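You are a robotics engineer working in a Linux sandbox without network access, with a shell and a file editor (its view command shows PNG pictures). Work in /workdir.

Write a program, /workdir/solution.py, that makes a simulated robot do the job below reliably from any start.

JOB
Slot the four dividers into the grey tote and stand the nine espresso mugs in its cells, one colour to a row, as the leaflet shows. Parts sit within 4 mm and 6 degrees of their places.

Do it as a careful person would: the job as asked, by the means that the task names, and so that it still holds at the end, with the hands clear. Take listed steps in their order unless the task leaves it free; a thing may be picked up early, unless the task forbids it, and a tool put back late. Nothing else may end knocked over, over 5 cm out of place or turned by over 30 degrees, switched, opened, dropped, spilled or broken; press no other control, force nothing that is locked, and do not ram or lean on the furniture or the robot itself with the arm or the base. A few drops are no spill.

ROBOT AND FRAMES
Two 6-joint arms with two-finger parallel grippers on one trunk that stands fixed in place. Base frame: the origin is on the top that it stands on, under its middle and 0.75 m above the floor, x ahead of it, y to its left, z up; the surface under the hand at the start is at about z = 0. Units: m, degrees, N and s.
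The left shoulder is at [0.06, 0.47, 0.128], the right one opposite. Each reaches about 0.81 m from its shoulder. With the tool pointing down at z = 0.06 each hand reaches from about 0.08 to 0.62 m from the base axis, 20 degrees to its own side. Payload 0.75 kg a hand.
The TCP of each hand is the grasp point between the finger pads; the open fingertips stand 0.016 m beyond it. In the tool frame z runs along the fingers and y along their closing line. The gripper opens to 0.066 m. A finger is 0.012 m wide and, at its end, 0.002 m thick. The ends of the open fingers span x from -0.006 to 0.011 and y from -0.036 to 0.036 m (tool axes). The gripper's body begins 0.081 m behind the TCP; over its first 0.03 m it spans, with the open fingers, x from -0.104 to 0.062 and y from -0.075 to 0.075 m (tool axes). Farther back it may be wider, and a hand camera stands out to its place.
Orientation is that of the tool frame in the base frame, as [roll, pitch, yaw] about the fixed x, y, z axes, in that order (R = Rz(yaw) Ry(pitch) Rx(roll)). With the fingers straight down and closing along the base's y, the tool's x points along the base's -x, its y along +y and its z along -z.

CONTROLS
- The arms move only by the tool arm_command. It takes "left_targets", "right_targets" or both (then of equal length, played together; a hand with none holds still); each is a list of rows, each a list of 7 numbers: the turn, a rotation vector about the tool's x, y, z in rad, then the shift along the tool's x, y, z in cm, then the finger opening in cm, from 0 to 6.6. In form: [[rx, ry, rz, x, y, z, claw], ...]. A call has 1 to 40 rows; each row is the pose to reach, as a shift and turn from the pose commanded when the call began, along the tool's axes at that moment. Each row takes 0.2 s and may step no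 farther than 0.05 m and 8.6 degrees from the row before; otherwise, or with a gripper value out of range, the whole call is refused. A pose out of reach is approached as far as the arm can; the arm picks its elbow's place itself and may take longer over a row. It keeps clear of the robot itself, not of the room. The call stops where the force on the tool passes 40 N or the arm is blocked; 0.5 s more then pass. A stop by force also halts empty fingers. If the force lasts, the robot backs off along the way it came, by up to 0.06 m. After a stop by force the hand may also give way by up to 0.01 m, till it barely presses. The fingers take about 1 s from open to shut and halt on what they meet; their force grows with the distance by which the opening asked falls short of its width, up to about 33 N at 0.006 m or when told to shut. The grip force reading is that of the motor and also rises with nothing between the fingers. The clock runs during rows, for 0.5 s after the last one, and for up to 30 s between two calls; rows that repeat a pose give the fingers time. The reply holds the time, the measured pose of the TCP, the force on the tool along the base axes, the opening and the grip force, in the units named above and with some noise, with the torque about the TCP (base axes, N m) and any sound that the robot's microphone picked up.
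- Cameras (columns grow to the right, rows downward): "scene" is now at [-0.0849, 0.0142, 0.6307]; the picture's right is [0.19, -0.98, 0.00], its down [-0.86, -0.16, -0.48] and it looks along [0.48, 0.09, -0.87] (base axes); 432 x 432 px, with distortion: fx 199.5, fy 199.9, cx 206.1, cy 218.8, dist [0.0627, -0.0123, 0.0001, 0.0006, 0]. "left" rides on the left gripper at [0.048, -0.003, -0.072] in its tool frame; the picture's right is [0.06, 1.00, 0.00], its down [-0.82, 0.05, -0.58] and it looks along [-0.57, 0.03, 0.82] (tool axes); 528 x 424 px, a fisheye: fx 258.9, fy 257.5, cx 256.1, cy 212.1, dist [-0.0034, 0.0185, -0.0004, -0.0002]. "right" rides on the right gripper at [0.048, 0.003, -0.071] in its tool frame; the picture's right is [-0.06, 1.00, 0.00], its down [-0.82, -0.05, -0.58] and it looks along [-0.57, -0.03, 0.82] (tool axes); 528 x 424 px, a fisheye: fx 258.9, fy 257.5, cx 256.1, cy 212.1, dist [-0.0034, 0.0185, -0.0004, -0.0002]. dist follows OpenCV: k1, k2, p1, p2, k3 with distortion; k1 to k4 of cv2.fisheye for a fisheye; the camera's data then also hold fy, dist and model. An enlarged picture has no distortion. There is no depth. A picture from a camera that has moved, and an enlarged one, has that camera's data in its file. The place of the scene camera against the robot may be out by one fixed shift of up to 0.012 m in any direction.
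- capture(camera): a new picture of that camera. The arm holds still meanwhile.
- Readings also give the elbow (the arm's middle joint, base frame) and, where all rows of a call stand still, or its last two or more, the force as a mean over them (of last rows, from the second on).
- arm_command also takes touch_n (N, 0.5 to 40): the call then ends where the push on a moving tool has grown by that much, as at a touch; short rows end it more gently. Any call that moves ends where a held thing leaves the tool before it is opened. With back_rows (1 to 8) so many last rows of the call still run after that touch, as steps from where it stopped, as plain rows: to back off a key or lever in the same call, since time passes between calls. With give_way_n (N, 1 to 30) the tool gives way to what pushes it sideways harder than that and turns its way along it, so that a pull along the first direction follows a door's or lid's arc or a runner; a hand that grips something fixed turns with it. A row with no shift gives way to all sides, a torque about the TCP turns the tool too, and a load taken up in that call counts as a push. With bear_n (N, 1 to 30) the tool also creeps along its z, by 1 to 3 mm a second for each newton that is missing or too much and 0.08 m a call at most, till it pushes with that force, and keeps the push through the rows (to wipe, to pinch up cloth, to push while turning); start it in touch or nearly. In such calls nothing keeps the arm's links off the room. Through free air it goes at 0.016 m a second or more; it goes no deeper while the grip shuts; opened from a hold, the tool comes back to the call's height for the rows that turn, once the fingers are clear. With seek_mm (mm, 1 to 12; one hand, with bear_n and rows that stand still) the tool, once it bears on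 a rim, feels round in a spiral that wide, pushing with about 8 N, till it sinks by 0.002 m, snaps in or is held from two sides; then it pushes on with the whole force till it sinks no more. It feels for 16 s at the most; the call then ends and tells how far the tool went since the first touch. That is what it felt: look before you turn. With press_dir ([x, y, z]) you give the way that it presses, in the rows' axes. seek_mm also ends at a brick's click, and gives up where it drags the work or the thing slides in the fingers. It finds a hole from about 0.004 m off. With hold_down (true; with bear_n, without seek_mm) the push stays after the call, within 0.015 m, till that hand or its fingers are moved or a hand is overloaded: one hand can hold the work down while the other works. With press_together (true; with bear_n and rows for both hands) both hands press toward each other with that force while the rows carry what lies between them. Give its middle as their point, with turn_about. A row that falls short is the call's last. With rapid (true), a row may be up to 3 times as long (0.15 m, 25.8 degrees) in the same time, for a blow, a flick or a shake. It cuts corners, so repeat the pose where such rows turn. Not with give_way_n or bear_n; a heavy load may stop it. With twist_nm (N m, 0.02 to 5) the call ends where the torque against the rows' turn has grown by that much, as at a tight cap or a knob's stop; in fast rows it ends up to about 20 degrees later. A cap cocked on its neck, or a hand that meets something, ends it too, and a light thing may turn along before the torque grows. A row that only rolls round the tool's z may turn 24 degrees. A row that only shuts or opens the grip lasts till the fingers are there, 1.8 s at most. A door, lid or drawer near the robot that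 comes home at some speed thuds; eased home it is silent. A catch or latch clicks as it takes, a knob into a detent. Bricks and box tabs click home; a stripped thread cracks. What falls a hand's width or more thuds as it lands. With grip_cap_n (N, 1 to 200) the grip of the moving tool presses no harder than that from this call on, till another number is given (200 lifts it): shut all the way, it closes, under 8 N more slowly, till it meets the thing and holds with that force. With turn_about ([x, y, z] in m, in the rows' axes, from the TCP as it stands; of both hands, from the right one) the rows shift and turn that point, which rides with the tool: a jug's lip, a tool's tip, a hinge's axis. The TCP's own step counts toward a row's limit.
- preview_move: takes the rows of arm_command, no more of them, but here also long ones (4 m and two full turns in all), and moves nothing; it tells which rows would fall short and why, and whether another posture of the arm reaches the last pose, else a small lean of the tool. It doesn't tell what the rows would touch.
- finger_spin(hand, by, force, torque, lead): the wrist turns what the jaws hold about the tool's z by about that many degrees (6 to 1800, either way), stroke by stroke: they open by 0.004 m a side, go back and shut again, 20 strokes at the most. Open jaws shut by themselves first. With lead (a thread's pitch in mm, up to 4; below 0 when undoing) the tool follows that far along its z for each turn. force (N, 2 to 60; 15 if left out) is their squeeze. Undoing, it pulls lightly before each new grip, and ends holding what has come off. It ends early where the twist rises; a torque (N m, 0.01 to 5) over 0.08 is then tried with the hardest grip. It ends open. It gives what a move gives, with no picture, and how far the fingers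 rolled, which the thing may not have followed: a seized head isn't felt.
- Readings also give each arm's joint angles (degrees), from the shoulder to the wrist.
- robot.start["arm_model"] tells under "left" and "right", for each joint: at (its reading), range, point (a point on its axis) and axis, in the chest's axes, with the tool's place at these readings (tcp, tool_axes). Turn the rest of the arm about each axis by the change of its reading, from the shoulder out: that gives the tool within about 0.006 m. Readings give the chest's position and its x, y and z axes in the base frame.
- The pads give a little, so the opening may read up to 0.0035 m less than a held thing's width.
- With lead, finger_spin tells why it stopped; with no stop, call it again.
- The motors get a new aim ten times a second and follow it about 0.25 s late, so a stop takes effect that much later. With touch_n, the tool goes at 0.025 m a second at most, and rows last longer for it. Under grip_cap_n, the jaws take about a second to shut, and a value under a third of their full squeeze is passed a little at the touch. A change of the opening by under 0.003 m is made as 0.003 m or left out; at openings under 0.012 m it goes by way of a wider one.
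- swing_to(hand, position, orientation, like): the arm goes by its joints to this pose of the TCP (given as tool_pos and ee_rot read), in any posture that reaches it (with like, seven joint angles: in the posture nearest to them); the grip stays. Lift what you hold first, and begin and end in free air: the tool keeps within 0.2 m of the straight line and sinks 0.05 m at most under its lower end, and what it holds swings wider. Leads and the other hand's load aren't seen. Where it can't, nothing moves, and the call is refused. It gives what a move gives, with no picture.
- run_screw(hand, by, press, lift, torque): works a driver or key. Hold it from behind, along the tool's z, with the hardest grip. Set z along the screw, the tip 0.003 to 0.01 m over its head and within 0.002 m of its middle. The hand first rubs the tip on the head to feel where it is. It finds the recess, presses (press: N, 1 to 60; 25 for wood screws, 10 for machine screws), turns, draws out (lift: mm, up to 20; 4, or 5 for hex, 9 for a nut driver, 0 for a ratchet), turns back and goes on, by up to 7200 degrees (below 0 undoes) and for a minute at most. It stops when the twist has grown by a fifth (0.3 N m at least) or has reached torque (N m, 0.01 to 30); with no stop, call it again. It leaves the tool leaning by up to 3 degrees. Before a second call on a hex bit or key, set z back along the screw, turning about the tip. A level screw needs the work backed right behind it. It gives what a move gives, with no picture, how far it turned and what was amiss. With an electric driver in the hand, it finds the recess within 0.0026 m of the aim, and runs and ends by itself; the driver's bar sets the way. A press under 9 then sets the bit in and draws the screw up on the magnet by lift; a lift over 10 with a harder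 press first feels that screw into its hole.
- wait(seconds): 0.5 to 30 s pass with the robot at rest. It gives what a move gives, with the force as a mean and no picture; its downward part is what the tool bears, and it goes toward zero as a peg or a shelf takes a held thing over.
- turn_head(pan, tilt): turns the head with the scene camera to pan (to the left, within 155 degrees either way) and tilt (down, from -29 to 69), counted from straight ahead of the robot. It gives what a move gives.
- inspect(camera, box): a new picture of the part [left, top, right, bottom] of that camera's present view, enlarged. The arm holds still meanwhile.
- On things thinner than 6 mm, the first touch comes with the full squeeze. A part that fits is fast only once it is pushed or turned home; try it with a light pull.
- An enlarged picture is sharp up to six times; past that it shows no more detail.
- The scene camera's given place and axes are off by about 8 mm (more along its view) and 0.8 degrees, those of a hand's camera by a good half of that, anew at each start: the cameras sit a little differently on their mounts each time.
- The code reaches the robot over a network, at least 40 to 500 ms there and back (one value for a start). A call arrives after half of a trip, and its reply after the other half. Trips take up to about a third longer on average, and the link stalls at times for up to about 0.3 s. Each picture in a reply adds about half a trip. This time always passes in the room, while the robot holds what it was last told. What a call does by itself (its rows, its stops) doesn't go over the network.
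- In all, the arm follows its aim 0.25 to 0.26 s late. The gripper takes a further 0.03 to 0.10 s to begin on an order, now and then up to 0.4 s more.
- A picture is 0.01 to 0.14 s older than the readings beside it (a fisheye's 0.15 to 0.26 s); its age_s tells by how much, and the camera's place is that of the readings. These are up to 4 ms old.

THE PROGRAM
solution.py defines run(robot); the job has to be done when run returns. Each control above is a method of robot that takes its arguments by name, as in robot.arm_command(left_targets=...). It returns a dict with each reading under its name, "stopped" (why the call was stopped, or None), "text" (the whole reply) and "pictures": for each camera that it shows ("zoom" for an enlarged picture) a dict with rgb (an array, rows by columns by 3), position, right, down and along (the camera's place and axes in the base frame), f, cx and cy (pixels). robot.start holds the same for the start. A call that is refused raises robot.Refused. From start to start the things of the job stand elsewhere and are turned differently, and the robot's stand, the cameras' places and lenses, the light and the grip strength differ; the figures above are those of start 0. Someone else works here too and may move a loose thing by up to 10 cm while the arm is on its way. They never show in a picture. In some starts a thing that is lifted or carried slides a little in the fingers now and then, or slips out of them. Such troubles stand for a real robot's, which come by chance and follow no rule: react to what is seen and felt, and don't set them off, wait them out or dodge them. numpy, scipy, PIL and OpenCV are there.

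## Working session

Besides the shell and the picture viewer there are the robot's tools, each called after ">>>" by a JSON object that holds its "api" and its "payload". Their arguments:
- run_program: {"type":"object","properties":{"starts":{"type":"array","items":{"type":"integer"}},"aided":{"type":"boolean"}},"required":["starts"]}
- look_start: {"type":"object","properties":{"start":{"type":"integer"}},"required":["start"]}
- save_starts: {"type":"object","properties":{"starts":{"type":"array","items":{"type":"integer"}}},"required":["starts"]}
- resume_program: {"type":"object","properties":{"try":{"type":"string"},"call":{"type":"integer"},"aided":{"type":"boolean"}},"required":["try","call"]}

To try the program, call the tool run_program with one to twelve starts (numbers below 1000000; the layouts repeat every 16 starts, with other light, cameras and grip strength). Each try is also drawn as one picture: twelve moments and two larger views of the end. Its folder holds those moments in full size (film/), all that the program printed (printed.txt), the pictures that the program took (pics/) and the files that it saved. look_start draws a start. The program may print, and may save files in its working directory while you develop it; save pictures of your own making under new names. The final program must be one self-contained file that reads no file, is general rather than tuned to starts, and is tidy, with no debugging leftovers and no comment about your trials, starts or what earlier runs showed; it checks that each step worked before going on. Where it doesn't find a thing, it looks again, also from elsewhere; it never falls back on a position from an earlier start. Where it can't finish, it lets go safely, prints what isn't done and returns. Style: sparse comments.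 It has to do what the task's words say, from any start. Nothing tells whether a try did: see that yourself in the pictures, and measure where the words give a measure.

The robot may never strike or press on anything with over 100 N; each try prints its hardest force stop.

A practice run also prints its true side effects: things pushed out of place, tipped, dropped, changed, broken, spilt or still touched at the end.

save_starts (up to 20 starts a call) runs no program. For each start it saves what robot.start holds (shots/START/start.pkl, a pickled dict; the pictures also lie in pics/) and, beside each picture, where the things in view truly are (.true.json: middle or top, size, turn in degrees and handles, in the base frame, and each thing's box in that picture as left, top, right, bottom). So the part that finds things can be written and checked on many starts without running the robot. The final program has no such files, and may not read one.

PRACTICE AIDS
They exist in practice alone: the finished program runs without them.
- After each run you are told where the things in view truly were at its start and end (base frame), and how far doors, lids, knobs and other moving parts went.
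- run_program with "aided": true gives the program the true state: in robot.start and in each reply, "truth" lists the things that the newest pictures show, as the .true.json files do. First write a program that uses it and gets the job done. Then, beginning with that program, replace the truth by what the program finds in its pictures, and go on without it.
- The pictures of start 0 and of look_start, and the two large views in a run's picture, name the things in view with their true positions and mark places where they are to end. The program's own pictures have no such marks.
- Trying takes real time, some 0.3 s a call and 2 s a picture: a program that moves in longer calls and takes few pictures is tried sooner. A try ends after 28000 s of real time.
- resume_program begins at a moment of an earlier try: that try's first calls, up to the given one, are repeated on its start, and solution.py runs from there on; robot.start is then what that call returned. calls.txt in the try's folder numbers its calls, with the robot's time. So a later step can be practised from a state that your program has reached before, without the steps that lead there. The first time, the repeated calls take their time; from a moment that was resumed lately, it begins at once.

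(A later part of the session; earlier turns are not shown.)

```bash
cd /workdir && for s in 1103 1133 1078; do echo == $s; grep -E "PLAN|VERIFY|astray|miss|FALLEN|TROUBLE|search|check_all|second_look" runs/030_start$s/out.txt | cut -c1-190; cat runs/030_start$s/printed.txt | head; done
```

```text
== 1103
[55 t=72] PLAN long 0 [ 330.3 -295.3] -1 right turn 0 lean 0 shift -3 final 0.0s
  miss 57 [ 2.1  0.   9.9  2.1 -0.3 10.5]
  miss 57 [-1.   0.5 -0.5 -1.   0.1  0.1]
  miss 31 [-0.4  1.   2.7 -0.4  0.9  0.2]
  miss 0 [-2.  -0.6  0.2 -2.   0.7 -1.8]
  VERIFY long True [ 0.  0. -0.  0.  0.  0.]
[102 t=139] PLAN long 1 [ 329.8 -367.2] -0 right turn 0 lean 0 shift -3 final 0.0s
  miss 57 [ 3.3 -0.6  7.1  3.3 -1.   6.7]
  miss 57 [-1.9  0.4  0.2 -1.9  0.  -0.6]
  miss 57 [-1.1  0.4  0.3 -1.1  0.4 -1.1]
  miss 31 [-0.3  1.3  1.2 -0.3  0.3  1.5]
  miss 0 [-2.  -0.4 -0.7 -2.   0.7 -3.1]
  VERIFY long True [ 0. -0. -0.  0.  0.  0.]
[150 t=203] PLAN short 0 [ 330.  -260.7] -1 right turn 0 lean 0 shift -3 final 0.0s
  miss 57 [ 1.   1.3  7.2  1.  -0.6  7.2]
  miss 57 [ 0.3  0.6 -1.6  0.3  0.8 -1.5]
  miss 31 [ 0.2  0.6  2.6 -0.2  3.2 15.2]
  miss 31 [-0.   0.3 -1.1 -0.  -0.6  0.1]
  miss 0 [ 0.2  0.6 -3.   0.2  0.1 -0.5]
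  VERIFY short True [ 0.  0. -0.  0.  0.  0.]
[199 t=269] PLAN short 1 [ 330.4 -331.7] -0 right turn 0 lean 0 shift -3 final 0.0s
  miss 57 [1.8 0.9 8.5 1.8 0.8 9.7]
  miss 57 [ 0.6  0.8 -0.9  0.6  1.  -1.3]
  miss 31 [-0.3  0.3  0.7 -0.3  0.2  0.2]
  miss 0 [-0.5  1.1  0.1 -0.5  0.1  1.5]
  VERIFY short True [-0.  0. -0.  0.  0.  0.]
[247 t=323] PLAN blue 0 [131.4  92.2] -148 right turn 8 lean -12 shift -1 final 1.5s
  miss 68 [-0.2  0.7  9.9 -0.7  0.4  9.9 -0.5  0.8  9.5]
  miss 68 [-1.6  1.   0.5 -1.8  1.   0.5 -1.7  1.   0.4]
  astray 0.44 [-1.6  0.9 21.1  0.2 -0.2  0.1]
  miss 0 [-1.1  0.2  1.1 -1.7  0.3  1.1 -1.5  0.4  0.7]
  astray 0.43 [-1.1  0.2  1.1  0.1  0.6  0.1]
  astray 0.43 [-1.1  0.2  1.1  0.1  0.6  0.1]
  miss 0 [-1.5  0.4  1.4 -1.4  0.5  1.4 -1.4  0.7  1.5]
  astray 0.37 [-1.5  0.4  1.4  0.1 -0.1  0.3]
  VERIFY blue True [-1.1 -0.3 -0.   0.   0.   0. ]
[293 t=387] PLAN blue 1 [534.5 261. ] 164 left turn 0 lean 0 shift -3 stage [150.   0.] 1.4s
[326 t=447] PLAN blue 1 [150.   0.] 180 right turn 8 lean 0 shift -3 final 0.6s
  miss 68 [-0.5  0.4  9.4 -0.7  0.4  9.4 -0.6  0.5  9.2]
  astray 0.18 [-0.   0.8 20.7 -0.1  0.  -0.1]
  miss 0 [0.1 0.5 1.8 0.1 0.4 1.8 0.1 0.4 1.9]
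  astray 0.10 [ 0.1  0.5  1.8 -0.2 -0.   0. ]
  VERIFY blue True [ 0.1  0.2 -0.   0.   0.  -0.2]
[364 t=499] PLAN blue 2 [330.4 204.5] -52 left turn 16 lean 22 shift -5 final 1.7s
  miss 68 [ 3.   1.7 10.2  3.3  1.8 10.2  3.2  2.1 10.4]
  miss 68 [-1.8  2.2  0.4 -1.8  2.   0.4 -1.8  2.   0.4]
  astray 0.86 [-2.6  1.9 19.  -0.1  0.3  0.2]
  miss 0 [-1.6  2.1  1.  -1.8  2.5  1.  -1.8  2.3  0.8]
  astray 0.77 [-1.6  2.1  1.   0.4  0.2 -0.1]
  astray 0.77 [-1.6  2.1  1.   0.4  0.2 -0.1]
  miss 0 [-2.1  1.5  0.9 -2.   1.8  0.9 -2.1  2.   0.9]
  astray 0.68 [-2.1  1.5  0.9  0.2 -0.1  0.4]
  astray 0.68 [-2.1  1.5  0.9  0.2 -0.1  0.4]
  miss 0 [-1.2  0.8  1.  -1.4  0.7  1.  -1.3  0.8  0.9]
  astray 0.38 [-1.2  0.8  1.  -0.2  0.2  0.1]
  VERIFY blue True [-1.7 -0.4 -0.   0.   0.   0.5]
[423 t=581] PLAN yellow 0 [286.9 115.8] -32 left turn 0 lean 0 shift -3 stage [150.   0.] 2.2s
[454 t=629] PLAN yellow 0 [150.   0.] 180 right turn 8 lean 0 shift -3 final 0.6s
  miss 68 [-0.1 -0.4 10.1 -0.1 -0.  10.1 -0.1 -0.1 10.1]
  miss 68 [ 0.5  1.  -0.5  0.6  1.1 -0.5  0.6  1.  -0.4]
  astray 0.14 [ 0.3 -0.  20.4 -0.2 -0.2 -0.3]
  miss 0 [-1.8  0.3  1.7 -2.2  0.2  1.7 -2.1  0.3  1.5]
  astray 0.55 [-1.8  0.3  1.7 -0.1  0.4  0.1]
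  astray 0.55 [-1.8  0.3  1.7 -0.1  0.4  0.1]
  miss 0 [-0.5  0.4  1.7 -0.8  0.5  1.7 -0.7  0.3  1.5]
  astray 0.25 [-0.5  0.4  1.7  0.1  0.3 -0.2]
  VERIFY yellow True [-0.7 -0.3 -0.   0.   0.  -0.4]
[503 t=693] PLAN yellow 1 [425.5 214.1] -32 left turn 8 lean 22 shift -5 final 1.1s
[516 t=715] PLAN yellow 1 [ 27.1 299.3] 128 left turn 8 lean 22 shift -5 final 1.2s
TROUBLE [523] the yellow part is not where it was
[547 t=740] PLAN yellow 1 [-14.6 212.2] 132 left turn 8 lean 22 shift -5 final 1.2s
  miss 68 [-0.6  0.8 11.6 -0.7  0.8 11.6 -0.7  1.1 11.5]
  miss 68 [-1.9  1.2  1.2 -2.1  1.2  1.2 -2.   1.3  1. ]
  astray 0.50 [-1.8  0.6 19.9  0.   0.1 -0.2]
  miss 0 [-1.6  0.8  0.5 -1.7  0.8  0.5 -1.7  0.8  0.4]
  astray 0.47 [-1.6  0.8  0.5  0.   0.1 -0. ]
  astray 0.47 [-1.6  0.8  0.5  0.   0.1 -0. ]
  miss 0 [-2.4  0.7 -0.2 -2.4  0.8 -0.2 -2.4  0.9 -0.3]
  astray 0.65 [-2.4  0.7 -0.2  0.1  0.   0.2]
  astray 0.65 [-2.4  0.7 -0.2  0.1  0.   0.2]
  miss 0 [-1.8  1.4  0.8 -1.8  1.8  0.8 -1.8  1.7  0.8]
  astray 0.65 [-1.8  1.4  0.8  0.4  0.1 -0. ]
  astray 0.65 [-1.8  1.4  0.8  0.4  0.1 -0. ]
  miss 0 [-2.4  0.7  1.2 -2.3  0.8  1.2 -2.4  0.9  1.2]
  astray 0.62 [-2.4  0.7  1.2  0.1 -0.   0.1]
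  astray 0.62 [-2.4  0.7  1.2  0.1 -0.   0.1]
  miss 0 [-2.1  1.1 -0.3 -2.2  1.3 -0.3 -2.2  1.1 -0.4]
  astray 0.64 [-2.1  1.1 -0.3  0.2  0.1 -0.2]
  miss 68 [-1.7  0.8  7.8 -1.8  1.   7.8 -1.7  1.1  7.7]
  astray 0.48 [-1.4  0.9 21.4  0.3  0.1 -0.1]
  miss 0 [-2.3  1.4  0.3 -2.5  1.8  0.3 -2.4  1.7  0.1]
  astray 0.76 [-2.3  1.4  0.3  0.4  0.2  0.1]
  astray 0.76 [-2.3  1.4  0.3  0.4  0.2  0.1]
  miss 0 [-2.6  1.8  0.2 -2.6  2.2  0.2 -2.6  2.2  0.2]
  astray 0.85 [-2.6  1.8  0.2  0.4  0.   0.1]
  astray 0.85 [-2.6  1.8  0.2  0.4  0.   0.1]
  miss 0 [-2.2  0.6 -0.2 -2.3  0.6 -0.2 -2.3  0.4 -0.3]
  astray 0.59 [-2.2  0.6 -0.2  0.   0.1 -0.2]
  astray 0.59 [-2.2  0.6 -0.2  0.   0.1 -0.2]
  miss 0 [-2.1  1.1  0.1 -2.4  1.3  0.1 -2.3  1.1 -0.1]
  astray 0.68 [-2.1  1.1  0.1  0.2  0.2 -0.2]
  astray 0.68 [-2.1  1.1  0.1  0.2  0.2 -0.2]
  miss 0 [-2.3  1.5 -0.1 -2.2  1.9 -0.1 -2.2  1.9 -0. ]
  astray 0.73 [-2.3  1.5 -0.1  0.3 -0.1  0.2]
  miss 68 [-2.5  2.1  8.4 -2.8  2.2  8.4 -2.7  2.4  8.2]
  miss 68 [-1.6  2.  -1.9 -1.8  2.2 -1.9 -1.7  2.2 -2. ]
  astray 0.76 [-2.4  1.7 20.7  0.1  0.1 -0. ]
  miss 0 [-1.8  1.7  1.8 -1.8  2.   1.8 -1.8  1.8  1.8]
  astray 0.67 [-1.8  1.7  1.8  0.2  0.  -0.1]
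  astray 0.67 [-1.8  1.7  1.8  0.2  0.  -0.1]
  miss 0 [-1.9  0.7  0.6 -1.8  1.1  0.6 -1.9  1.   0.7]
  astray 0.53 [-1.9  0.7  0.6  0.3 -0.1  0. ]
  astray 0.53 [-1.9  0.7  0.6  0.3 -0.1  0. ]
  miss 0 [-2.1 -0.2  2.1 -2.2 -0.1  2.1 -2.1 -0.3  2. ]
  astray 0.55 [-2.1 -0.2  2.1  0.1  0.1 -0.2]
  astray 0.55 [-2.1 -0.2  2.1  0.1  0.1 -0.2]
  miss 0 [-2.3  1.4  2.  -2.3  1.7  2.  -2.3  1.5  2. ]
  astray 0.72 [-2.3  1.4  2.   0.3  0.  -0.2]
  astray 0.72 [-2.3  1.4  2.   0.3  0.  -0.2]
  miss 0 [-2.5  1.7  1.8 -2.5  2.1  1.8 -2.5  2.1  1.8]
  astray 0.82 [-2.5  1.7  1.8  0.4  0.   0.1]
  miss 68 [-1.5  0.9  8.8 -1.8  1.3  8.8 -1.7  1.4  8.6]
  astray 0.72 [-2.   1.6 19.3  0.3  0.2 -0.1]
  miss 0 [-2.3  2.2  1.6 -2.4  2.6  1.6 -2.4  2.6  1.5]
  astray 0.89 [-2.3  2.2  1.6  0.3  0.2  0.1]
  astray 0.89 [-2.3  2.2  1.6  0.3  0.2  0.1]
  miss 0 [-1.7  1.2  1.2 -1.6  1.6  1.2 -1.6  1.5  1.3]
  astray 0.56 [-1.7  1.2  1.2  0.3 -0.1 -0. ]
  astray 0.56 [-1.7  1.2  1.2  0.3 -0.1 -0. ]
  miss 0 [-2.5  0.1  1.  -2.6  0.2  1.  -2.5  0.1  0.9]
  astray 0.64 [-2.5  0.1  1.   0.1  0.1 -0.1]
  astray 0.64 [-2.5  0.1  1.   0.1  0.1 -0.1]
  miss 0 [-2.1  1.2  0.7 -2.2  1.5  0.7 -2.2  1.1  0.6]
  astray 0.67 [-2.1  1.2  0.7  0.2  0.1 -0.3]
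  astray 0.67 [-2.1  1.2  0.7  0.2  0.1 -0.3]
  miss 0 [-2.6  1.6  1.7 -2.6  1.9  1.7 -2.6  1.8  1.7]
  astray 0.80 [-2.6  1.6  1.7  0.3 -0.1 -0. ]
  miss 68 [-2.   1.2 10.9 -2.2  1.1 10.9 -2.1  1.2 10.8]
  miss 68 [-2.2  1.  -0.1 -2.4  1.1 -0.1 -2.3  1.2 -0.3]
  miss 68 [-2.6  1.7  0.  -2.7  1.8  0.  -2.7  1.8 -0.1]
  miss 68 [-1.4  2.1 -0.8 -1.6  2.4 -0.8 -1.5  2.3 -1. ]
  astray 0.69 [-2.2  1.3 20.1  0.3 -0.  -0. ]
  miss 0 [-2.1  1.2  0.5 -2.1  1.6  0.5 -2.1  1.4  0.5]
  astray 0.64 [-2.1  1.2  0.5  0.3 -0.  -0. ]
  astray 0.64 [-2.1  1.2  0.5  0.3 -0.  -0. ]
  miss 0 [-2.2  1.1  0.1 -1.9  1.5  0.1 -2.   1.2  0.3]
  astray 0.61 [-2.2  1.1  0.1  0.4 -0.3 -0.2]
  astray 0.61 [-2.2  1.1  0.1  0.4 -0.3 -0.2]
  miss 0 [-2.2  0.4  1.4 -2.   0.6  1.4 -2.1  0.2  1.5]
  astray 0.52 [-2.2  0.4  1.4  0.2 -0.2 -0.4]
  astray 0.52 [-2.2  0.4  1.4  0.2 -0.2 -0.4]
  miss 0 [-2.4  1.3  1.  -2.3  1.6  1.  -2.4  1.4  1. ]
  astray 0.70 [-2.4  1.3  1.   0.3 -0.1 -0.1]
  astray 0.70 [-2.4  1.3  1.   0.3 -0.1 -0.1]
  miss 0 [-2.8  0.7 -0.2 -3.1  0.9 -0.2 -3.   0.9 -0.4]
  astray 0.79 [-2.8  0.7 -0.2  0.1  0.2  0.1]
  miss 68 [-2.5  0.3  8.8 -2.6  0.2  8.8 -2.5  0.5  8.8]
  miss 68 [-1.8  2.5 -1.2 -1.9  2.5 -1.2 -1.9  2.3 -1.2]
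  miss 68 [-1.9  1.   2.2 -1.8  1.1  2.2 -1.8  1.   2.3]
  astray 0.65 [-2.6  0.6 19.7  0.2 -0.1 -0.2]
  miss 0 [-2.2  0.7  1.2 -2.   0.9  1.2 -2.   0.7  1.4]
  astray 0.54 [-2.2  0.7  1.2  0.2 -0.2 -0.2]
  astray 0.54 [-2.2  0.7  1.2  0.2 -0.2 -0.2]
  miss 0 [-1.7  1.3 -0.1 -1.5  1.8 -0.1 -1.6  1.5  0. ]
  astray 0.58 [-1.7  1.3 -0.1  0.4 -0.2 -0.1]
  astray 0.58 [-1.7  1.3 -0.1  0.4 -0.2 -0.1]
  miss 0 [-2.1  0.7  0.4 -2.   0.8  0.4 -2.1  0.4  0.5]
  astray 0.54 [-2.1  0.7  0.4  0.1 -0.1 -0.5]
  astray 0.54 [-2.1  0.7  0.4  0.1 -0.1 -0.5]
  miss 0 [-2.2  0.9  1.7 -2.1  1.1  1.7 -2.2  1.   1.7]
  astray 0.61 [-2.2  0.9  1.7  0.2 -0.  -0.1]
  astray 0.61 [-2.2  0.9  1.7  0.2 -0.  -0.1]
  miss 0 [-1.2  1.1  1.2 -1.2  1.5  1.2 -1.2  1.3  1.2]
  astray 0.47 [-1.2  1.1  1.2  0.4 -0.  -0.1]
  VERIFY yellow True [-1.8  0.4 -0.   0.   0.  -1. ]
[768 t=1015] PLAN yellow 2 [424.1 214.7] -49 left turn 0 lean 31 shift -6 final 1.1s
  miss 68 [ 1.6  1.9 10.   1.5  1.9 10.   1.5  2.9  9.9]
  miss 68 [-2.4  1.2  1.  -2.4  1.4  1.  -2.4  1.3  0.9]
  astray 0.59 [-1.8  1.5 19.7  0.1 -0.   0.2]
  miss 0 [-2.7  1.7  0.3 -2.7  2.   0.3 -2.7  1.9  0.3]
  astray 0.83 [-2.7  1.7  0.3  0.3 -0.  -0.1]
  astray 0.83 [-2.7  1.7  0.3  0.3 -0.  -0.1]
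  miss 0 [-1.8  1.1  1.2 -1.8  1.3  1.2 -1.8  1.   1.1]
  astray 0.57 [-1.8  1.1  1.2  0.2  0.1 -0.3]
  astray 0.57 [-1.8  1.1  1.2  0.2  0.1 -0.3]
  miss 0 [-1.6  1.1  1.  -1.8  1.3  1.  -1.7  1.2  0.9]
  astray 0.55 [-1.6  1.1  1.   0.1  0.1 -0. ]
  astray 0.55 [-1.6  1.1  1.   0.1  0.1 -0. ]
  miss 0 [-2.4  0.9  0.8 -2.2  1.1  0.8 -2.3  1.1  0.9]
  astray 0.62 [-2.4  0.9  0.8  0.2 -0.1  0.1]
  astray 0.62 [-2.4  0.9  0.8  0.2 -0.1  0.1]
  miss 0 [-1.7  0.5  1.1 -1.7  0.7  1.1 -1.7  0.5  1.1]
  astray 0.45 [-1.7  0.5  1.1  0.2 -0.1 -0.2]
  VERIFY yellow True [-1.8 -0.3 -0.   0.   0.  -0.6]
[836 t=1119] PLAN red 0 [417.5  94.1] -28 left turn 0 lean 0 shift -3 stage [150.   0.] 2.6s
[867 t=1168] PLAN red 0 [150.   0.] 180 right turn 16 lean 0 shift -3 final 1.4s
  miss 68 [-0.9 -0.3 10.9 -1.2 -0.3 10.9 -1.1  0.4 10.7]
  miss 68 [-0.9 -0.4 -0.1 -1.1 -0.1 -0.1 -1.  -0.2 -0.2]
  astray 0.33 [-0.8  1.2 20.  -0.2 -0.   0.4]
  miss 0 [0.2 0.8 0.8 0.1 0.7 0.8 0.1 0.5 0.8]
  astray 0.18 [ 0.2  0.8  0.8 -0.1  0.  -0.2]
  VERIFY red True [ 0.1  0.5 -0.   0.   0.  -0.2]
[909 t=1225] PLAN red 1 [385.4 313. ] 148 left turn 16 lean 22 shift -5 final 1.8s
  miss 68 [-0.8  0.   9.3 -0.9  0.5  9.3 -0.9  1.1  9.2]
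  astray 0.86 [-1.8  2.6 19.3  0.2  0.1  0.2]
  miss 0 [-2.7  2.1  0.9 -2.9  2.4  0.9 -2.8  2.3  0.8]
  astray 0.94 [-2.7  2.1  0.9  0.3  0.1 -0. ]
  astray 0.94 [-2.7  2.1  0.9  0.3  0.1 -0. ]
  miss 0 [-2.2  1.9  1.4 -2.   2.2  1.4 -2.1  2.   1.5]
  astray 0.75 [-2.2  1.9  1.4  0.3 -0.2 -0.1]
  astray 0.75 [-2.2  1.9  1.4  0.3 -0.2 -0.1]
  miss 0 [-2.3  1.3  0.8 -2.6  1.6  0.8 -2.5  1.5  0.6]
  astray 0.76 [-2.3  1.3  0.8  0.3  0.2  0. ]
  astray 0.76 [-2.3  1.3  0.8  0.3  0.2  0. ]
  miss 0 [-1.5  1.5  0.9 -1.4  1.8  0.9 -1.4  1.9  1.1]
  astray 0.57 [-1.5  1.5  0.9  0.3 -0.2  0.2]
  astray 0.57 [-1.5  1.5  0.9  0.3 -0.2  0.2]
  miss 0 [-1.9  1.9  0.5 -2.1  2.2  0.5 -2.1  2.1  0.4]
  astray 0.76 [-1.9  1.9  0.5  0.3  0.2  0.1]
  miss 68 [-2.9 -0.4  9.1 -3.1 -0.   9.1 -3.   0.1  9. ]
  miss 68 [-1.4  2.1  1.4 -1.2  2.2  1.4 -1.3  2.1  1.5]
  astray 0.87 [-2.8  2.1 19.1  0.  -0.   0.1]
  miss 0 [-3.7  1.3 -0.1 -4.1  1.6 -0.1 -3.9  1.4 -0.4]
  astray 1.09 [-3.7  1.3 -0.1  0.4  0.4 -0.2]
  astray 1.09 [-3.7  1.3 -0.1  0.4  0.4 -0.2]
  miss 68 [-2.1 -0.5  9.  -2.1 -0.1  9.  -2.1 -0.2  9. ]
  astray 0.73 [-2.7  0.9 19.4 -0.   0.1  0. ]
  miss 0 [-2.8  1.4  1.1 -2.8  1.6  1.1 -2.8  1.5  1. ]
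  astray 0.81 [-2.8  1.4  1.1  0.1  0.1  0. ]
  astray 0.81 [-2.8  1.4  1.1  0.1  0.1  0. ]
  miss 0 [-2.6  0.7  1.6 -2.6  0.9  1.6 -2.6  1.   1.7]
  astray 0.68 [-2.6  0.7  1.6  0.2 -0.1  0.2]
  astray 0.68 [-2.6  0.7  1.6  0.2 -0.1  0.2]
  miss 0 [-2.2  1.1  1.2 -2.   1.5  1.2 -2.   1.4  1.4]
  astray 0.62 [-2.2  1.1  1.2  0.3 -0.2  0. ]
  astray 0.62 [-2.2  1.1  1.2  0.3 -0.2  0. ]
  miss 0 [-1.4  0.8  1.3 -1.6  1.1  1.3 -1.5  0.8  1.2]
  astray 0.47 [-1.4  0.8  1.3  0.3  0.1 -0.2]
  VERIFY red True [-1.9 -0.2 -0.   0.   0.   0.1]
[1004 t=1351] PLAN red 2 [212.7 209.8] -80 left turn 8 lean 12 shift -4 final 1.1s
[1017 t=1372] PLAN red 2 [212.4 208.5] -78 left turn 24 lean 0 shift -3 final 1.6s
  miss 68 [-0.5  1.7 10.6 -0.6  1.5 10.6 -0.6  1.5 10.6]
  miss 68 [-1.6  1.1 -0.5 -1.8  1.2 -0.5 -1.7  1.2 -0.6]
  astray 0.57 [-1.7  0.1 20.5  0.2  0.5 -0.2]
  miss 0 [-1.7  0.5  1.3 -2.   0.8  1.3 -1.9  0.7  1.1]
  astray 0.53 [-1.7  0.5  1.3  0.3  0.3  0.1]
  astray 0.53 [-1.7  0.5  1.3  0.3  0.3  0.1]
  miss 0 [-2.   0.8  1.5 -2.2  0.9  1.5 -2.1  0.8  1.4]
  astray 0.59 [-2.   0.8  1.5  0.   0.1 -0. ]
  astray 0.59 [-2.   0.8  1.5  0.   0.1 -0. ]
  miss 0 [-1.6 -0.   2.4 -1.8  0.1  2.4 -1.7  0.   2.2]
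  astray 0.46 [-1.6 -0.   2.4  0.1  0.2  0. ]
  astray 0.46 [-1.6 -0.   2.4  0.1  0.2  0. ]
  miss 0 [-1.5  1.5  1.6 -1.6  1.8  1.6 -1.6  1.6  1.6]
  astray 0.60 [-1.5  1.5  1.6  0.2  0.1 -0.1]
  astray 0.60 [-1.5  1.5  1.6  0.2  0.1 -0.1]
  miss 0 [-2.1  0.4  1.7 -2.1  0.3  1.7 -2.1  0.4  1.6]
  astray 0.54 [-2.1  0.4  1.7 -0.   0.   0.1]
  VERIFY red False [-1.8 -1.7 -0.   0.   0.   0. ]
[1078 t=1453] PLAN red 2 [272.1 -11.4] -57 right turn 8 lean 12 shift -4 final 3.3s
[1091 t=1476] PLAN red 2 [272.3 -10.1] -56 right turn -172 lean 31 shift 6 final 5.8s
  miss 68 [-0.  -0.7 11.  -0.1 -0.5 11.  -0.1 -0.2 10.9]
  miss 68 [-1.  -0.6  1.9 -1.3 -0.5  1.9 -1.2 -0.2  1.7]
  astray 0.06 [-0.1  0.  20.5 -0.   0.1 -0.2]
  miss 0 [0.2 0.3 2.7 0.3 0.4 2.7 0.3 0.1 2.8]
  astray 0.13 [ 0.2  0.3  2.7  0.1 -0.1 -0.3]
  VERIFY red True [ 0.1  0.3 -0.   0.   0.  -0.6]
[1123 t=1528] check_all
  VERIFY blue True [-0.7 -1.7 -0.   0.   0.   0. ]
  VERIFY blue True [ 0.4 -0.6 -0.   0.   0.  -0.7]
  VERIFY blue True [-2.  -0.7 -0.   0.   0.  -1.3]
  VERIFY yellow True [-0.9 -0.8 -0.   0.   0.  -1.1]
  VERIFY yellow True [-1.7 -0.2 -0.   0.   0.  -1.2]
  VERIFY yellow True [-1.7 -1.  -0.   0.   0.  -1.4]
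  VERIFY red True [-0.4  0.5 -0.   0.   0.  -1.3]
  VERIFY red True [-2.  -0.4 -0.   0.   0.  -0.7]
  VERIFY red True [ 0.5  0.2 -0.   0.   0.  -0.6]
[523] fetch: the yellow part is not where it was
done | calls 1137 pics 522 t 1559 real 1860
== 1133
[47 t=57] PLAN long 0 [ 388.1 -234.5] -1 right turn 180 lean 12 shift 4 final 0.4s
  miss 57 [-0.4 -2.   6.4 -0.4 -1.6  8.7]
  miss 57 [ 1.7 -0.8  0.3  1.7  0.6  0. ]
  miss 57 [ 0.3 -0.2  1.8  0.3 -0.8  0.3]
  miss 31 [-0.  -0.8 -1.9 -0.  -0.8 -1.7]
  miss 0 [-1.2  0.3 -0.3 -1.2  1.1 -0. ]
  VERIFY long True [-0. -0.  0.  0.  0.  0.]
[95 t=116] PLAN long 1 [ 389.1 -305.9] -1 right turn 0 lean 0 shift -3 final 0.0s
< truncated lines 290-423 >
...[-1.1 -1.5  2.7 -0.1  0.1 -0.1]
  miss 0 [-1.9 -0.9  1.4 -2.  -1.2  1.4 -2.  -1.2  1.4]
  astray 0.57 [-1.9 -0.9  1.4 -0.3  0.  -0.2]
  astray 0.57 [-1.9 -0.9  1.4 -0.3  0.  -0.2]
  miss 0 [-1.4 -2.5  1.6 -1.6 -2.6  1.6 -1.5 -2.6  1.5]
  astray 0.75 [-1.4 -2.5  1.6 -0.   0.1 -0. ]
  miss 68 [-1.8 -2.4  8.4 -1.9 -2.4  8.4 -1.8 -2.2  8.4]
  miss 68 [-2.  -1.6  1.3 -1.9 -2.1  1.3 -1.9 -1.7  1.3]
  astray 0.59 [-0.9 -1.7 19.7 -0.3  0.2 -0.3]
  miss 0 [-1.8 -1.2  1.  -2.  -1.4  1.  -2.  -1.5  0.8]
  astray 0.62 [-1.8 -1.2  1.  -0.2  0.2 -0.2]
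  astray 0.62 [-1.8 -1.2  1.  -0.2  0.2 -0.2]
  miss 0 [-1.6 -2.2 -0.1 -1.6 -2.2 -0.1 -1.6 -2.5 -0.1]
  astray 0.70 [-1.6 -2.2 -0.1 -0.   0.  -0.4]
  astray 0.70 [-1.6 -2.2 -0.1 -0.   0.  -0.4]
  miss 0 [-1.8 -1.9  0.9 -1.9 -1.9  0.9 -1.9 -2.   0.8]
  astray 0.67 [-1.8 -1.9  0.9  0.1  0.1 -0.1]
  astray 0.67 [-1.8 -1.9  0.9  0.1  0.1 -0.1]
  miss 0 [-2.  -2.4  0.2 -2.1 -2.6  0.2 -2.1 -2.7  0.2]
  astray 0.83 [-2.  -2.4  0.2 -0.2  0.  -0.2]
  astray 0.83 [-2.  -2.4  0.2 -0.2  0.  -0.2]
  miss 0 [-1.7 -1.7  1.3 -1.6 -1.9  1.3 -1.7 -1.9  1.4]
  astray 0.62 [-1.7 -1.7  1.3 -0.1 -0.1 -0.1]
  miss 68 [-0.9 -2.9  7.7 -1.  -3.1  7.7 -1.  -3.   7.6]
  miss 68 [-0.6 -2.9 -0.6 -0.9 -3.  -0.6 -0.8 -2.8 -0.9]
  miss 68 [-1.8 -1.5 -2.7 -2.3 -1.4 -2.7 -2.1 -1.5 -3.1]
  astray 0.43 [-0.  -1.7 21.8  0.   0.2 -0.2]
  miss 0 [-1.  -1.2 -0.  -1.3 -1.2 -0.  -1.2 -1.4 -0.2]
  astray 0.44 [-1.  -1.2 -0.   0.   0.2 -0.3]
  astray 0.44 [-1.  -1.2 -0.   0.   0.2 -0.3]
  miss 0 [-1.9 -2.   0.5 -2.2 -1.9  0.5 -2.1 -2.   0.3]
  astray 0.74 [-1.9 -2.   0.5  0.1  0.3 -0. ]
  astray 0.74 [-1.9 -2.   0.5  0.1  0.3 -0. ]
  miss 0 [-2.4 -1.8  0.8 -2.5 -1.9  0.8 -2.5 -2.2  0.7]
  astray 0.80 [-2.4 -1.8  0.8 -0.2  0.1 -0.4]
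  astray 0.80 [-2.4 -1.8  0.8 -0.2  0.1 -0.4]
  miss 0 [-1.3 -0.3  0.1 -1.2 -0.2  0.1 -1.3  0.   0.1]
  astray 0.32 [-1.3 -0.3  0.1  0.2 -0.   0.3]
  VERIFY yellow True [-0.8 -0.8  0.   0.   0.   0.7]
[881 t=1137] PLAN yellow 2 [ 97.8 187.3] -106 left turn 8 lean 12 shift -4 final 0.7s
[893 t=1152] PLAN yellow 2 [ 97.8 185.1] -98 left turn 16 lean 12 shift -4 final 0.9s
  miss 68 [ 1.  -1.9  9.5  1.2 -2.   9.5  1.1 -1.4  9.7]
  miss 68 [-2.9 -2.9 -0.5 -2.9 -3.  -0.5 -2.9 -3.1 -0.5]
  miss 68 [-1.5 -2.4 -0.5 -1.5 -2.7 -0.5 -1.5 -2.6 -0.5]
  astray 0.63 [-0.9 -2.1 20.3 -0.2 -0.   0.1]
  miss 0 [-1.5 -2.   0.5 -1.6 -2.2  0.5 -1.5 -2.1  0.4]
  astray 0.68 [-1.5 -2.   0.5 -0.2  0.1  0.1]
  astray 0.68 [-1.5 -2.   0.5 -0.2  0.1  0.1]
  miss 0 [ 0.1 -2.6  1.5  0.1 -2.5  1.5  0.1 -2.3  1.4]
  astray 0.62 [ 0.1 -2.6  1.5  0.1  0.   0.2]
  astray 0.62 [ 0.1 -2.6  1.5  0.1  0.   0.2]
  miss 0 [-1.  -1.8  0.6 -0.7 -2.   0.6 -0.8 -1.8  0.8]
  astray 0.53 [-1.  -1.8  0.6 -0.2 -0.3  0.2]
  astray 0.53 [-1.  -1.8  0.6 -0.2 -0.3  0.2]
  miss 0 [-2.3 -1.6  1.3 -2.7 -1.7  1.3 -2.5 -1.6  1. ]
  astray 0.79 [-2.3 -1.6  1.3 -0.1  0.3  0. ]
  astray 0.79 [-2.3 -1.6  1.3 -0.1  0.3  0. ]
  miss 0 [-2.  -0.8  1.7 -2.1 -0.6  1.7 -2.1 -0.5  1.6]
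  astray 0.55 [-2.  -0.8  1.7  0.2  0.1  0.1]
  VERIFY yellow True [-1.3 -1.7  0.   0.   0.   0.1]
[955 t=1229] PLAN red 0 [451.3 165.3] -48 left turn 16 lean 31 shift -6 final 2.8s
  miss 68 [ 0.4 -2.1  8.5  0.5 -1.3  8.5  0.5 -2.   8.6]
  miss 68 [-1.7 -1.3 -1.3 -2.  -1.3 -1.3 -1.9 -1.2 -1.4]
  astray 0.53 [-1.6 -0.7 21.1 -0.1  0.3  0.4]
  miss 0 [-2.3  0.1  1.2 -2.7 -0.1  1.2 -2.6  0.3  0.9]
  astray 0.68 [-2.3  0.1  1.2 -0.2  0.4  0.4]
  astray 0.68 [-2.3  0.1  1.2 -0.2  0.4  0.4]
  miss 0 [-2.1 -0.3  1.9 -2.1 -0.2  1.9 -2.1 -0.   1.9]
  astray 0.54 [-2.1 -0.3  1.9  0.   0.   0.3]
  astray 0.54 [-2.1 -0.3  1.9  0.   0.   0.3]
  miss 0 [-1.9 -1.2  1.1 -2.1 -1.1  1.1 -2.  -1.2  1. ]
  astray 0.59 [-1.9 -1.2  1.1  0.1  0.2 -0. ]
  astray 0.59 [-1.9 -1.2  1.1  0.1  0.2 -0. ]
  miss 0 [-1.5 -1.2  1.3 -1.4 -1.2  1.3 -1.5 -1.3  1.4]
  astray 0.48 [-1.5 -1.2  1.3 -0.1 -0.1 -0.1]
  VERIFY red True [-0.6 -1.6  0.   0.   0.   0.6]
[1017 t=1301] PLAN red 1 [284.2 217.5] -56 left turn 16 lean 12 shift -4 final 1.1s
  miss 68 [ 0.2 -1.6 10.4  0.2 -1.6 10.4  0.2 -1.4 10.4]
  miss 68 [-1.3 -1.8 -0.9 -1.7 -1.6 -0.9 -1.6 -1.8 -1.1]
  astray 0.53 [-1.9 -0.9 21.2  0.1  0.1  0.3]
  miss 0 [-1.8 -1.9  1.5 -1.8 -2.   1.5 -1.8 -2.2  1.6]
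  astray 0.68 [-1.8 -1.9  1.5 -0.1 -0.  -0.2]
  astray 0.68 [-1.8 -1.9  1.5 -0.1 -0.  -0.2]
  miss 0 [-1.3 -1.3  1.9 -1.3 -1.3  1.9 -1.3 -1.2  1.8]
  astray 0.46 [-1.3 -1.3  1.9  0.   0.1  0.1]
  astray 0.46 [-1.3 -1.3  1.9  0.   0.1  0.1]
  miss 0 [-1.5 -0.9  0.4 -1.5 -0.9  0.4 -1.5 -0.8  0.3]
  astray 0.45 [-1.5 -0.9  0.4  0.   0.1  0.1]
  VERIFY red True [-0.5 -1.7  0.   0.   0.  -0.1]
[1069 t=1360] PLAN red 2 [295.6 373.7] -40 left turn 0 lean 12 shift -4 final 1.4s
  miss 68 [ 0.5  0.1  5.   1.9 -0.5  5.   1.2 -4.4  6.1]
  miss 68 [-2.6 -1.8  1.  -2.4 -2.1  1.  -2.4 -2.1  1.1]
  miss 68 [-1.7 -3.2  0.9 -1.8 -3.6  0.9 -1.7 -3.5  0.8]
  miss 68 [-2.1 -0.9  0.2 -2.2 -1.   0.2 -2.1 -1.   0.1]
  astray 0.57 [-1.6 -1.1 20.8  0.   0.3 -0.1]
  miss 0 [-1.1 -1.3  0.8 -1.5 -1.3  0.8 -1.4 -1.4  0.5]
  astray 0.50 [-1.1 -1.3  0.8 -0.1  0.3 -0.1]
  astray 0.50 [-1.1 -1.3  0.8 -0.1  0.3 -0.1]
  miss 0 [-1.  -1.2  0.4 -1.3 -1.   0.4 -1.2 -1.   0.1]
  astray 0.42 [-1.  -1.2  0.4  0.1  0.3  0. ]
  astray 0.42 [-1.  -1.2  0.4  0.1  0.3  0. ]
  miss 0 [-0.3 -1.5  0.8 -0.7 -1.3  0.8 -0.6 -1.3  0.5]
  astray 0.38 [-0.3 -1.5  0.8  0.2  0.4  0.1]
  VERIFY red True [ 0.1 -1.2  0.   0.   0.  -0.1]
[1133 t=1460] check_all
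  VERIFY blue True [ 0.6 -1.4  0.   0.   0.   0.2]
  VERIFY blue True [-0.2 -1.1  0.   0.   0.  -1.5]
  VERIFY blue True [-0.1 -2.1  0.   0.   0.   0.2]
  VERIFY yellow True [-0.6 -1.7  0.   0.   0.  -0.1]
  VERIFY yellow True [-0.9 -1.3  0.   0.   0.  -0.9]
  VERIFY yellow True [-1.4 -2.3  0.   0.   0.  -0.5]
  VERIFY red True [-0.9 -1.6  0.   0.   0.   0.2]
  VERIFY red True [-0.7 -1.7  0.   0.   0.  -1.1]
  VERIFY red True [ 0.4 -1.5  0.   0.   0.  -0. ]
[403] follow: left arm: stopped in row 10 (left hand): the held thing left the tool;
done | calls 1146 pics 516 t 1489 real 1804
== 1078
[45 t=60] PLAN long 0 [ 347.2 -208.1] -1 right turn 180 lean 12 shift 18 final 0.8s
  miss 57 [-0.8 -0.4  7.9 -0.8 -1.2  8.5]
  miss 57 [ 0.8 -0.8 -0.8  0.8 -1.4  0.1]
  miss 57 [ 0.7 -1.4 -0.5  0.7 -1.5  0.5]
  miss 57 [ 0.3 -0.7 -3.2  0.3 -1.3 -4. ]
  miss 31 [-0.5  1.1  4.9 -0.5  0.1  5.7]
  miss 0 [-1.6  0.2 -0.6 -1.6  0.2  1.3]
  VERIFY long True [-0. -0. -0.  0.  0.  0.]
[98 t=134] PLAN long 1 [ 345.6 -278.7] -1 right turn -0 lean -12 shift -1 final 0.2s
  miss 57 [ 2.3 -1.6  7.4  2.3 -1.7  7.1]
  miss 57 [-1.1 -0.3  0.5 -1.2  0.4 -0.4]
  miss 31 [-0.7 -0.5  0.4 -0.7 -0.3  0.7]
  miss 0 [-2.  -0.7  0.1 -2.   0.3 -1.6]
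  VERIFY long True [-0. -0. -0.  0.  0.  0.]
[140 t=200] PLAN short 0 [ 346.6 -171.8] -2 right turn 0 lean 24 shift -72 final 2.1s
  miss 57 [ 0.3 -0.6  2.9  0.2 -1.1  8. ]
  miss 57 [ 0.  -0.3  0.2  0.  -1.1  0.3]
  miss 31 [-1.6  0.6  0.4 -1.6  0.6 -0.3]
  miss 0 [ 0.   0.1 -3.9 -0.  -0.4 -0.9]
  VERIFY short True [-0.  0. -0.  0.  0. -0.]
[180 t=260] PLAN short 1 [ 345.8 -242. ] -1 right turn 0 lean 0 shift -17 final 0.1s
  miss 57 [ 0.1 -0.   7.3  0.1  1.5 10.6]
  miss 57 [-2.   0.   1.3 -2.   0.3 -0.8]
  miss 57 [-0.6 -0.4 -1.7 -0.6 -0.6 -2.1]
  miss 31 [-0.9 -0.2 -1.7 -0.9  0.2  3.7]
  miss 0 [-1.  -0.2 -0.2 -1.  -0.1  0.7]
  VERIFY short True [ 0.  0. -0.  0.  0. -0.]
[230 t=321] PLAN blue 0 [351.5 292.4] -52 left turn 8 lean 22 shift -5 final 2.0s
  miss 68 [ 2.5 -0.7 10.6  3.1 -0.9 10.6  2.9 -0.4 11.1]
  miss 68 [-1.9  0.   0.4 -1.8  0.2  0.4 -1.9  0.2  0.5]
  astray 0.46 [-2.   0.1 21.7  0.2 -0.2 -0.2]
  miss 0 [-2.2 -0.2  0.6 -2.1 -0.1  0.6 -2.1 -0.4  0.6]
  astray 0.53 [-2.2 -0.2  0.6  0.1 -0.1 -0.4]
  astray 0.53 [-2.2 -0.2  0.6  0.1 -0.1 -0.4]
  miss 0 [-1.9  0.2  1.1 -1.9  0.3  1.1 -1.9  0.3  1.1]
  astray 0.49 [-1.9  0.2  1.1  0.1  0.1  0.1]
  astray 0.49 [-1.9  0.2  1.1  0.1  0.1  0.1]
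  miss 0 [-1.9  0.1  1.3 -1.7  0.1  1.3 -1.7  0.1  1.4]
  astray 0.41 [-1.9  0.1  1.3  0.  -0.2  0.1]
  VERIFY blue True [-1.6 -1.1 -0.   0.   0.   0.5]
[294 t=427] PLAN blue 1 [136.6 254.6] 112 left turn 8 lean 12 shift -4 final 0.8s
  miss 68 [-1.  -0.3 10.  -1.  -0.4 10.  -1.  -0.4 10. ]
  miss 68 [-2.2  0.   0.4 -2.1 -0.2  0.4 -2.2 -0.4  0.4]
  astray 0.47 [-1.9  0.  21.5  0.   0.  -0.1]
  miss 0 [-2.1  0.1  1.  -2.1  0.1  1.  -2.1  0.   1. ]
  astray 0.51 [-2.1  0.1  1.   0.  -0.  -0.1]
  astray 0.51 [-2.1  0.1  1.   0.  -0.  -0.1]
  miss 0 [-2.1  0.2  1.3 -2.  -0.   1.3 -2.   0.1  1.3]
  astray 0.51 [-2.1  0.2  1.3 -0.2 -0.   0.1]
  astray 0.51 [-2.1  0.2  1.3 -0.2 -0.   0.1]
  miss 0 [-1.7  0.6  0.9 -1.8  0.8  0.9 -1.8  0.5  0.8]
  astray 0.50 [-1.7  0.6  0.9  0.1  0.2 -0.3]
  astray 0.50 [-1.7  0.6  0.9  0.1  0.2 -0.3]
  miss 0 [-1.  -0.4  1.1 -1.  -0.4  1.1 -1.  -0.5  1.1]
  astray 0.27 [-1.  -0.4  1.1 -0.   0.  -0.1]
  VERIFY blue True [-0.5 -1.  -0.   0.   0.  -0. ]
[346 t=500] PLAN blue 2 [549.9 288.2] 84 left turn 8 lean -12 shift -1 final 0.9s
  miss 68 [-1.1  0.8  9.2 -1.4  0.3  9.2 -1.3  0.4  9. ]
  astray 0.55 [-2.   0.7 21.3  0.   0.1  0. ]
  miss 0 [-1.1  0.   1.8 -1.3  0.   1.8 -1.2  0.   1.7]
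  astray 0.33 [-1.1  0.   1.8 -0.   0.2 -0. ]
  VERIFY blue True [-1.7 -0.6 -0.   0.   0.  -0.2]
[385 t=556] PLAN yellow 0 [348.4 208.3] -40 left turn 8 lean 12 shift -4 final 1.4s
  miss 68 [-0.3 -0.5 11.9  0.  -0.6 11.9 -0.1 -0.8 12.1]
  miss 68 [-4.4  0.5 -1.7 -4.9  0.4 -1.7 -4.7  0.4 -2.1]
  miss 68 [-2.2  0.3 -0.8 -2.3  0.1 -0.8 -2.3 -0.1 -0.8]
  astray 0.69 [-2.1  1.5 20.6 -0.   0.1  0.2]
  miss 0 [-1.3  0.5  1.1 -1.4  0.3  1.1 -1.4  0.5  1. ]
  astray 0.37 [-1.3  0.5  1.1 -0.1  0.1  0.2]
  astray 0.37 [-1.3  0.5  1.1 -0.1  0.1  0.2]
  miss 0 [-1.4  1.   1.2 -1.5  1.1  1.2 -1.4  0.9  1.2]
  astray 0.46 [-1.4  1.   1.2  0.1  0.1 -0.2]
  astray 0.46 [-1.4  1.   1.2  0.1  0.1 -0.2]
  miss 0 [-2.5  0.1  1.8 -2.4 -0.   1.8 -2.4 -0.   1.9]
  astray 0.59 [-2.5  0.1  1.8 -0.1 -0.2 -0.1]
  astray 0.59 [-2.5  0.1  1.8 -0.1 -0.2 -0.1]
  miss 0 [-1.6 -0.3  1.  -1.5 -0.4  1.  -1.6 -0.5  1. ]
  astray 0.40 [-1.6 -0.3  1.  -0.1 -0.  -0.1]
  VERIFY yellow True [-1.1 -1.6 -0.   0.   0.   0.3]
[442 t=630] PLAN yellow 1 [229.9 374.1] -152 left turn -20 lean 12 shift -4 stage [150. -40.] 2.4s
[475 t=686] PLAN yellow 1 [150. -40.] 180 left turn 8 lean 0 shift -3 final 1.2s
  miss 68 [-0.4 -0.7 10.1 -0.2 -0.6 10.1 -0.3 -0.5 10.2]
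  miss 68 [-2.2  0.3  1.8 -2.1  0.4  1.8 -2.1  0.3  1.8]
  astray 0.63 [-2.4  0.4 21.3  0.2  0.1  0.2]
  miss 0 [-1.7 -0.2  1.8 -1.5 -0.1  1.8 -1.6  0.   1.9]
  astray 0.38 [-1.7 -0.2  1.8  0.  -0.1  0.2]
  astray 0.38 [-1.7 -0.2  1.8  0.  -0.1  0.2]
  miss 0 [-2.3  0.8  0.4 -2.7  0.7  0.4 -2.6  0.9  0.1]
  astray 0.71 [-2.3  0.8  0.4 -0.1  0.4  0.2]
  astray 0.71 [-2.3  0.8  0.4 -0.1  0.4  0.2]
  miss 0 [-2.   0.2  0.3 -2.1  0.3  0.3 -2.   0.2  0.2]
  astray 0.52 [-2.   0.2  0.3  0.1  0.1 -0.1]
  astray 0.52 [-2.   0.2  0.3  0.1  0.1 -0.1]
  miss 0 [-1.4 -0.1  0.5 -1.3 -0.4  0.5 -1.3 -0.3  0.6]
  astray 0.34 [-1.4 -0.1  0.5 -0.3 -0.1 -0.1]
  VERIFY yellow True [-0.9 -1.  -0.   0.   0.  -0.2]
[527 t=755] PLAN yellow 2 [245.6 475.5] 16 left turn 8 lean -22 shift -0 final 1.2s
[537 t=766] PLAN yellow 2 [245.2 479.5] 39 left turn 8 lean -22 shift -0 final 1.5s
TROUBLE [546] left arm: fell short
[571 t=794] PLAN yellow 2 [245.1 479.8] 39 left turn 8 lean -22 shift -0 final 1.4s
TROUBLE [578] left arm: fell short
[603 t=828] PLAN yellow 2 [245.  479.9] 39 left turn -20 lean -22 shift -0 final 1.7s
  miss 68 [ 0.7 -0.4 10.   1.1 -0.4 10.   0.9 -0.7 10.2]
  miss 68 [-1.4 -0.2  0.7 -1.5 -0.2  0.7 -1.5 -0.2  0.6]
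  astray 0.30 [-0.9  0.9 21.6  0.1 -0.2 -0.2]
  miss 0 [-1.2  0.6  1.6 -1.1  0.3  1.6 -1.1  0.3  1.7]
  astray 0.28 [-1.2  0.6  1.6 -0.2 -0.1 -0.1]
  VERIFY yellow True [-1.2 -0.7 -0.   0.   0.  -0.8]
[646 t=899] PLAN red 0 [441.7 203. ] -28 left turn 16 lean 12 shift -4 final 2.3s
  miss 68 [-0.6 -0.2 11.6 -0.5 -0.1 11.6 -0.6  0.  11.7]
  miss 68 [-1.9  1.2 -0.4 -1.9  1.3 -0.4 -1.9  1.2 -0.4]
  astray 0.39 [-1.   1.2 19.   0.1 -0.1  0.3]
  miss 0 [-1.3  1.4  0.3 -1.1  1.5  0.3 -1.2  1.7  0.4]
  astray 0.48 [-1.3  1.4  0.3  0.  -0.2  0.3]
  astray 0.48 [-1.3  1.4  0.3  0.  -0.2  0.3]
  miss 0 [-1.7 -1.   1.7 -1.5 -1.2  1.7 -1.6 -1.2  1.8]
  astray 0.48 [-1.7 -1.   1.7 -0.2 -0.1 -0.1]
  astray 0.48 [-1.7 -1.   1.7 -0.2 -0.1 -0.1]
  miss 0 [-2.2 -1.   2.2 -2.  -1.4  2.2 -2.1 -1.4  2.3]
  astray 0.61 [-2.2 -1.   2.2 -0.4 -0.1 -0.2]
  astray 0.61 [-2.2 -1.   2.2 -0.4 -0.1 -0.2]
  miss 0 [-1.6  0.8  2.  -1.7  0.9  2.  -1.7  1.1  2. ]
  astray 0.49 [-1.6  0.8  2.   0.1  0.1  0.2]
  VERIFY red True [-2.  -0.6 -0.   0.   0.   1.4]
[703 t=980] PLAN red 1 [115.7  82.7] 140 left turn 16 lean 0 shift -3 final 1.7s
  miss 68 [-1.2  0.5 10.1 -1.3  0.5 10.1 -1.3  0.5 10. ]
  miss 68 [-1.4  0.   0.7 -1.4 -0.3  0.7 -1.4 -0.1  0.7]
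  astray 0.62 [-2.6 -0.1 21.   0.2 -0.1  0.2]
  miss 0 [-1.5 -0.8  2.1 -1.4 -1.1  2.1 -1.4 -0.8  2.2]
  astray 0.45 [-1.5 -0.8  2.1 -0.3 -0.   0.3]
  astray 0.45 [-1.5 -0.8  2.1 -0.3 -0.   0.3]
  miss 0 [-1.3  0.2  1.4 -1.8  0.2  1.4 -1.6  0.3  1.1]
  astray 0.44 [-1.3  0.2  1.4 -0.   0.5  0.1]
  astray 0.44 [-1.3  0.2  1.4 -0.   0.5  0.1]
  miss 0 [-1.9  0.7  1.  -1.9  0.6  1.  -1.9  0.7  1. ]
  astray 0.51 [-1.9  0.7  1.  -0.1  0.   0.1]
  astray 0.51 [-1.9  0.7  1.  -0.1  0.   0.1]
  miss 0 [-2.   0.1  0.9 -1.9 -0.1  0.9 -1.9 -0.1  1. ]
  astray 0.48 [-2.   0.1  0.9 -0.2 -0.1 -0.1]
  VERIFY red True [-1.5 -1.3 -0.   0.   0.  -0.2]
[757 t=1056] PLAN red 2 [450.3 321.6] 4 left turn 8 lean 0 shift -3 final 0.7s
  miss 68 [ 0.5  0.3  9.5  0.6  0.1  9.5  0.6 -0.   9.6]
  astray 0.48 [-1.7  1.2 20.2 -0.2 -0.   0.1]
  miss 0 [-2.4  1.3  1.7 -2.5  0.9  1.7 -2.5  1.2  1.7]
  astray 0.66 [-2.4  1.3  1.7 -0.3  0.   0.1]
  astray 0.66 [-2.4  1.3  1.7 -0.3  0.   0.1]
  miss 0 [-1.7  0.   0.7 -1.6  0.1  0.7 -1.6 -0.2  0.8]
  astray 0.39 [-1.7  0.   0.7  0.1 -0.1 -0.3]
  astray 0.39 [-1.7  0.   0.7  0.1 -0.1 -0.3]
  miss 0 [-2.   0.2  0.2 -1.8  0.1  0.2 -1.9  0.1  0.3]
  astray 0.45 [-2.   0.2  0.2 -0.1 -0.2 -0. ]
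  astray 0.45 [-2.   0.2  0.2 -0.1 -0.2 -0. ]
  miss 0 [-2.3  0.8  0.9 -2.6  0.5  0.9 -2.5  0.6  0.7]
  astray 0.66 [-2.3  0.8  0.9 -0.3  0.3 -0.1]
  astray 0.66 [-2.3  0.8  0.9 -0.3  0.3 -0.1]
  miss 0 [-1.6  0.7  1.4 -2.   0.6  1.4 -1.9  0.6  1.2]
  astray 0.51 [-1.6  0.7  1.4 -0.2  0.4  0. ]
  VERIFY red True [-2.  -0.7 -0.   0.   0.  -0.3]
[806 t=1129] check_all
  VERIFY blue True [-1.3 -1.9 -0.   0.   0.   0.5]
  VERIFY blue True [-0.6 -1.7 -0.   0.   0.  -2.3]
  VERIFY blue True [-2.  -2.1 -0.   0.   0.  -2. ]
  VERIFY yellow True [-1.4 -2.  -0.   0.   0.  -1.3]
  VERIFY yellow True [-1.  -1.7 -0.   0.   0.  -1.8]
  VERIFY yellow True [-1.7 -1.4 -0.   0.   0.  -1.8]
  VERIFY red True [-2.4 -0.5 -0.   0.   0.   0.3]
  VERIFY red True [-1.6 -1.4 -0.   0.   0.  -1.3]
  VERIFY red True [-2.  -0.7 -0.   0.   0.  -0.5]
[546] follow: left arm: fell short
[578] follow: left arm: fell short
done | calls 819 pics 388 t 1161 real 1352
```

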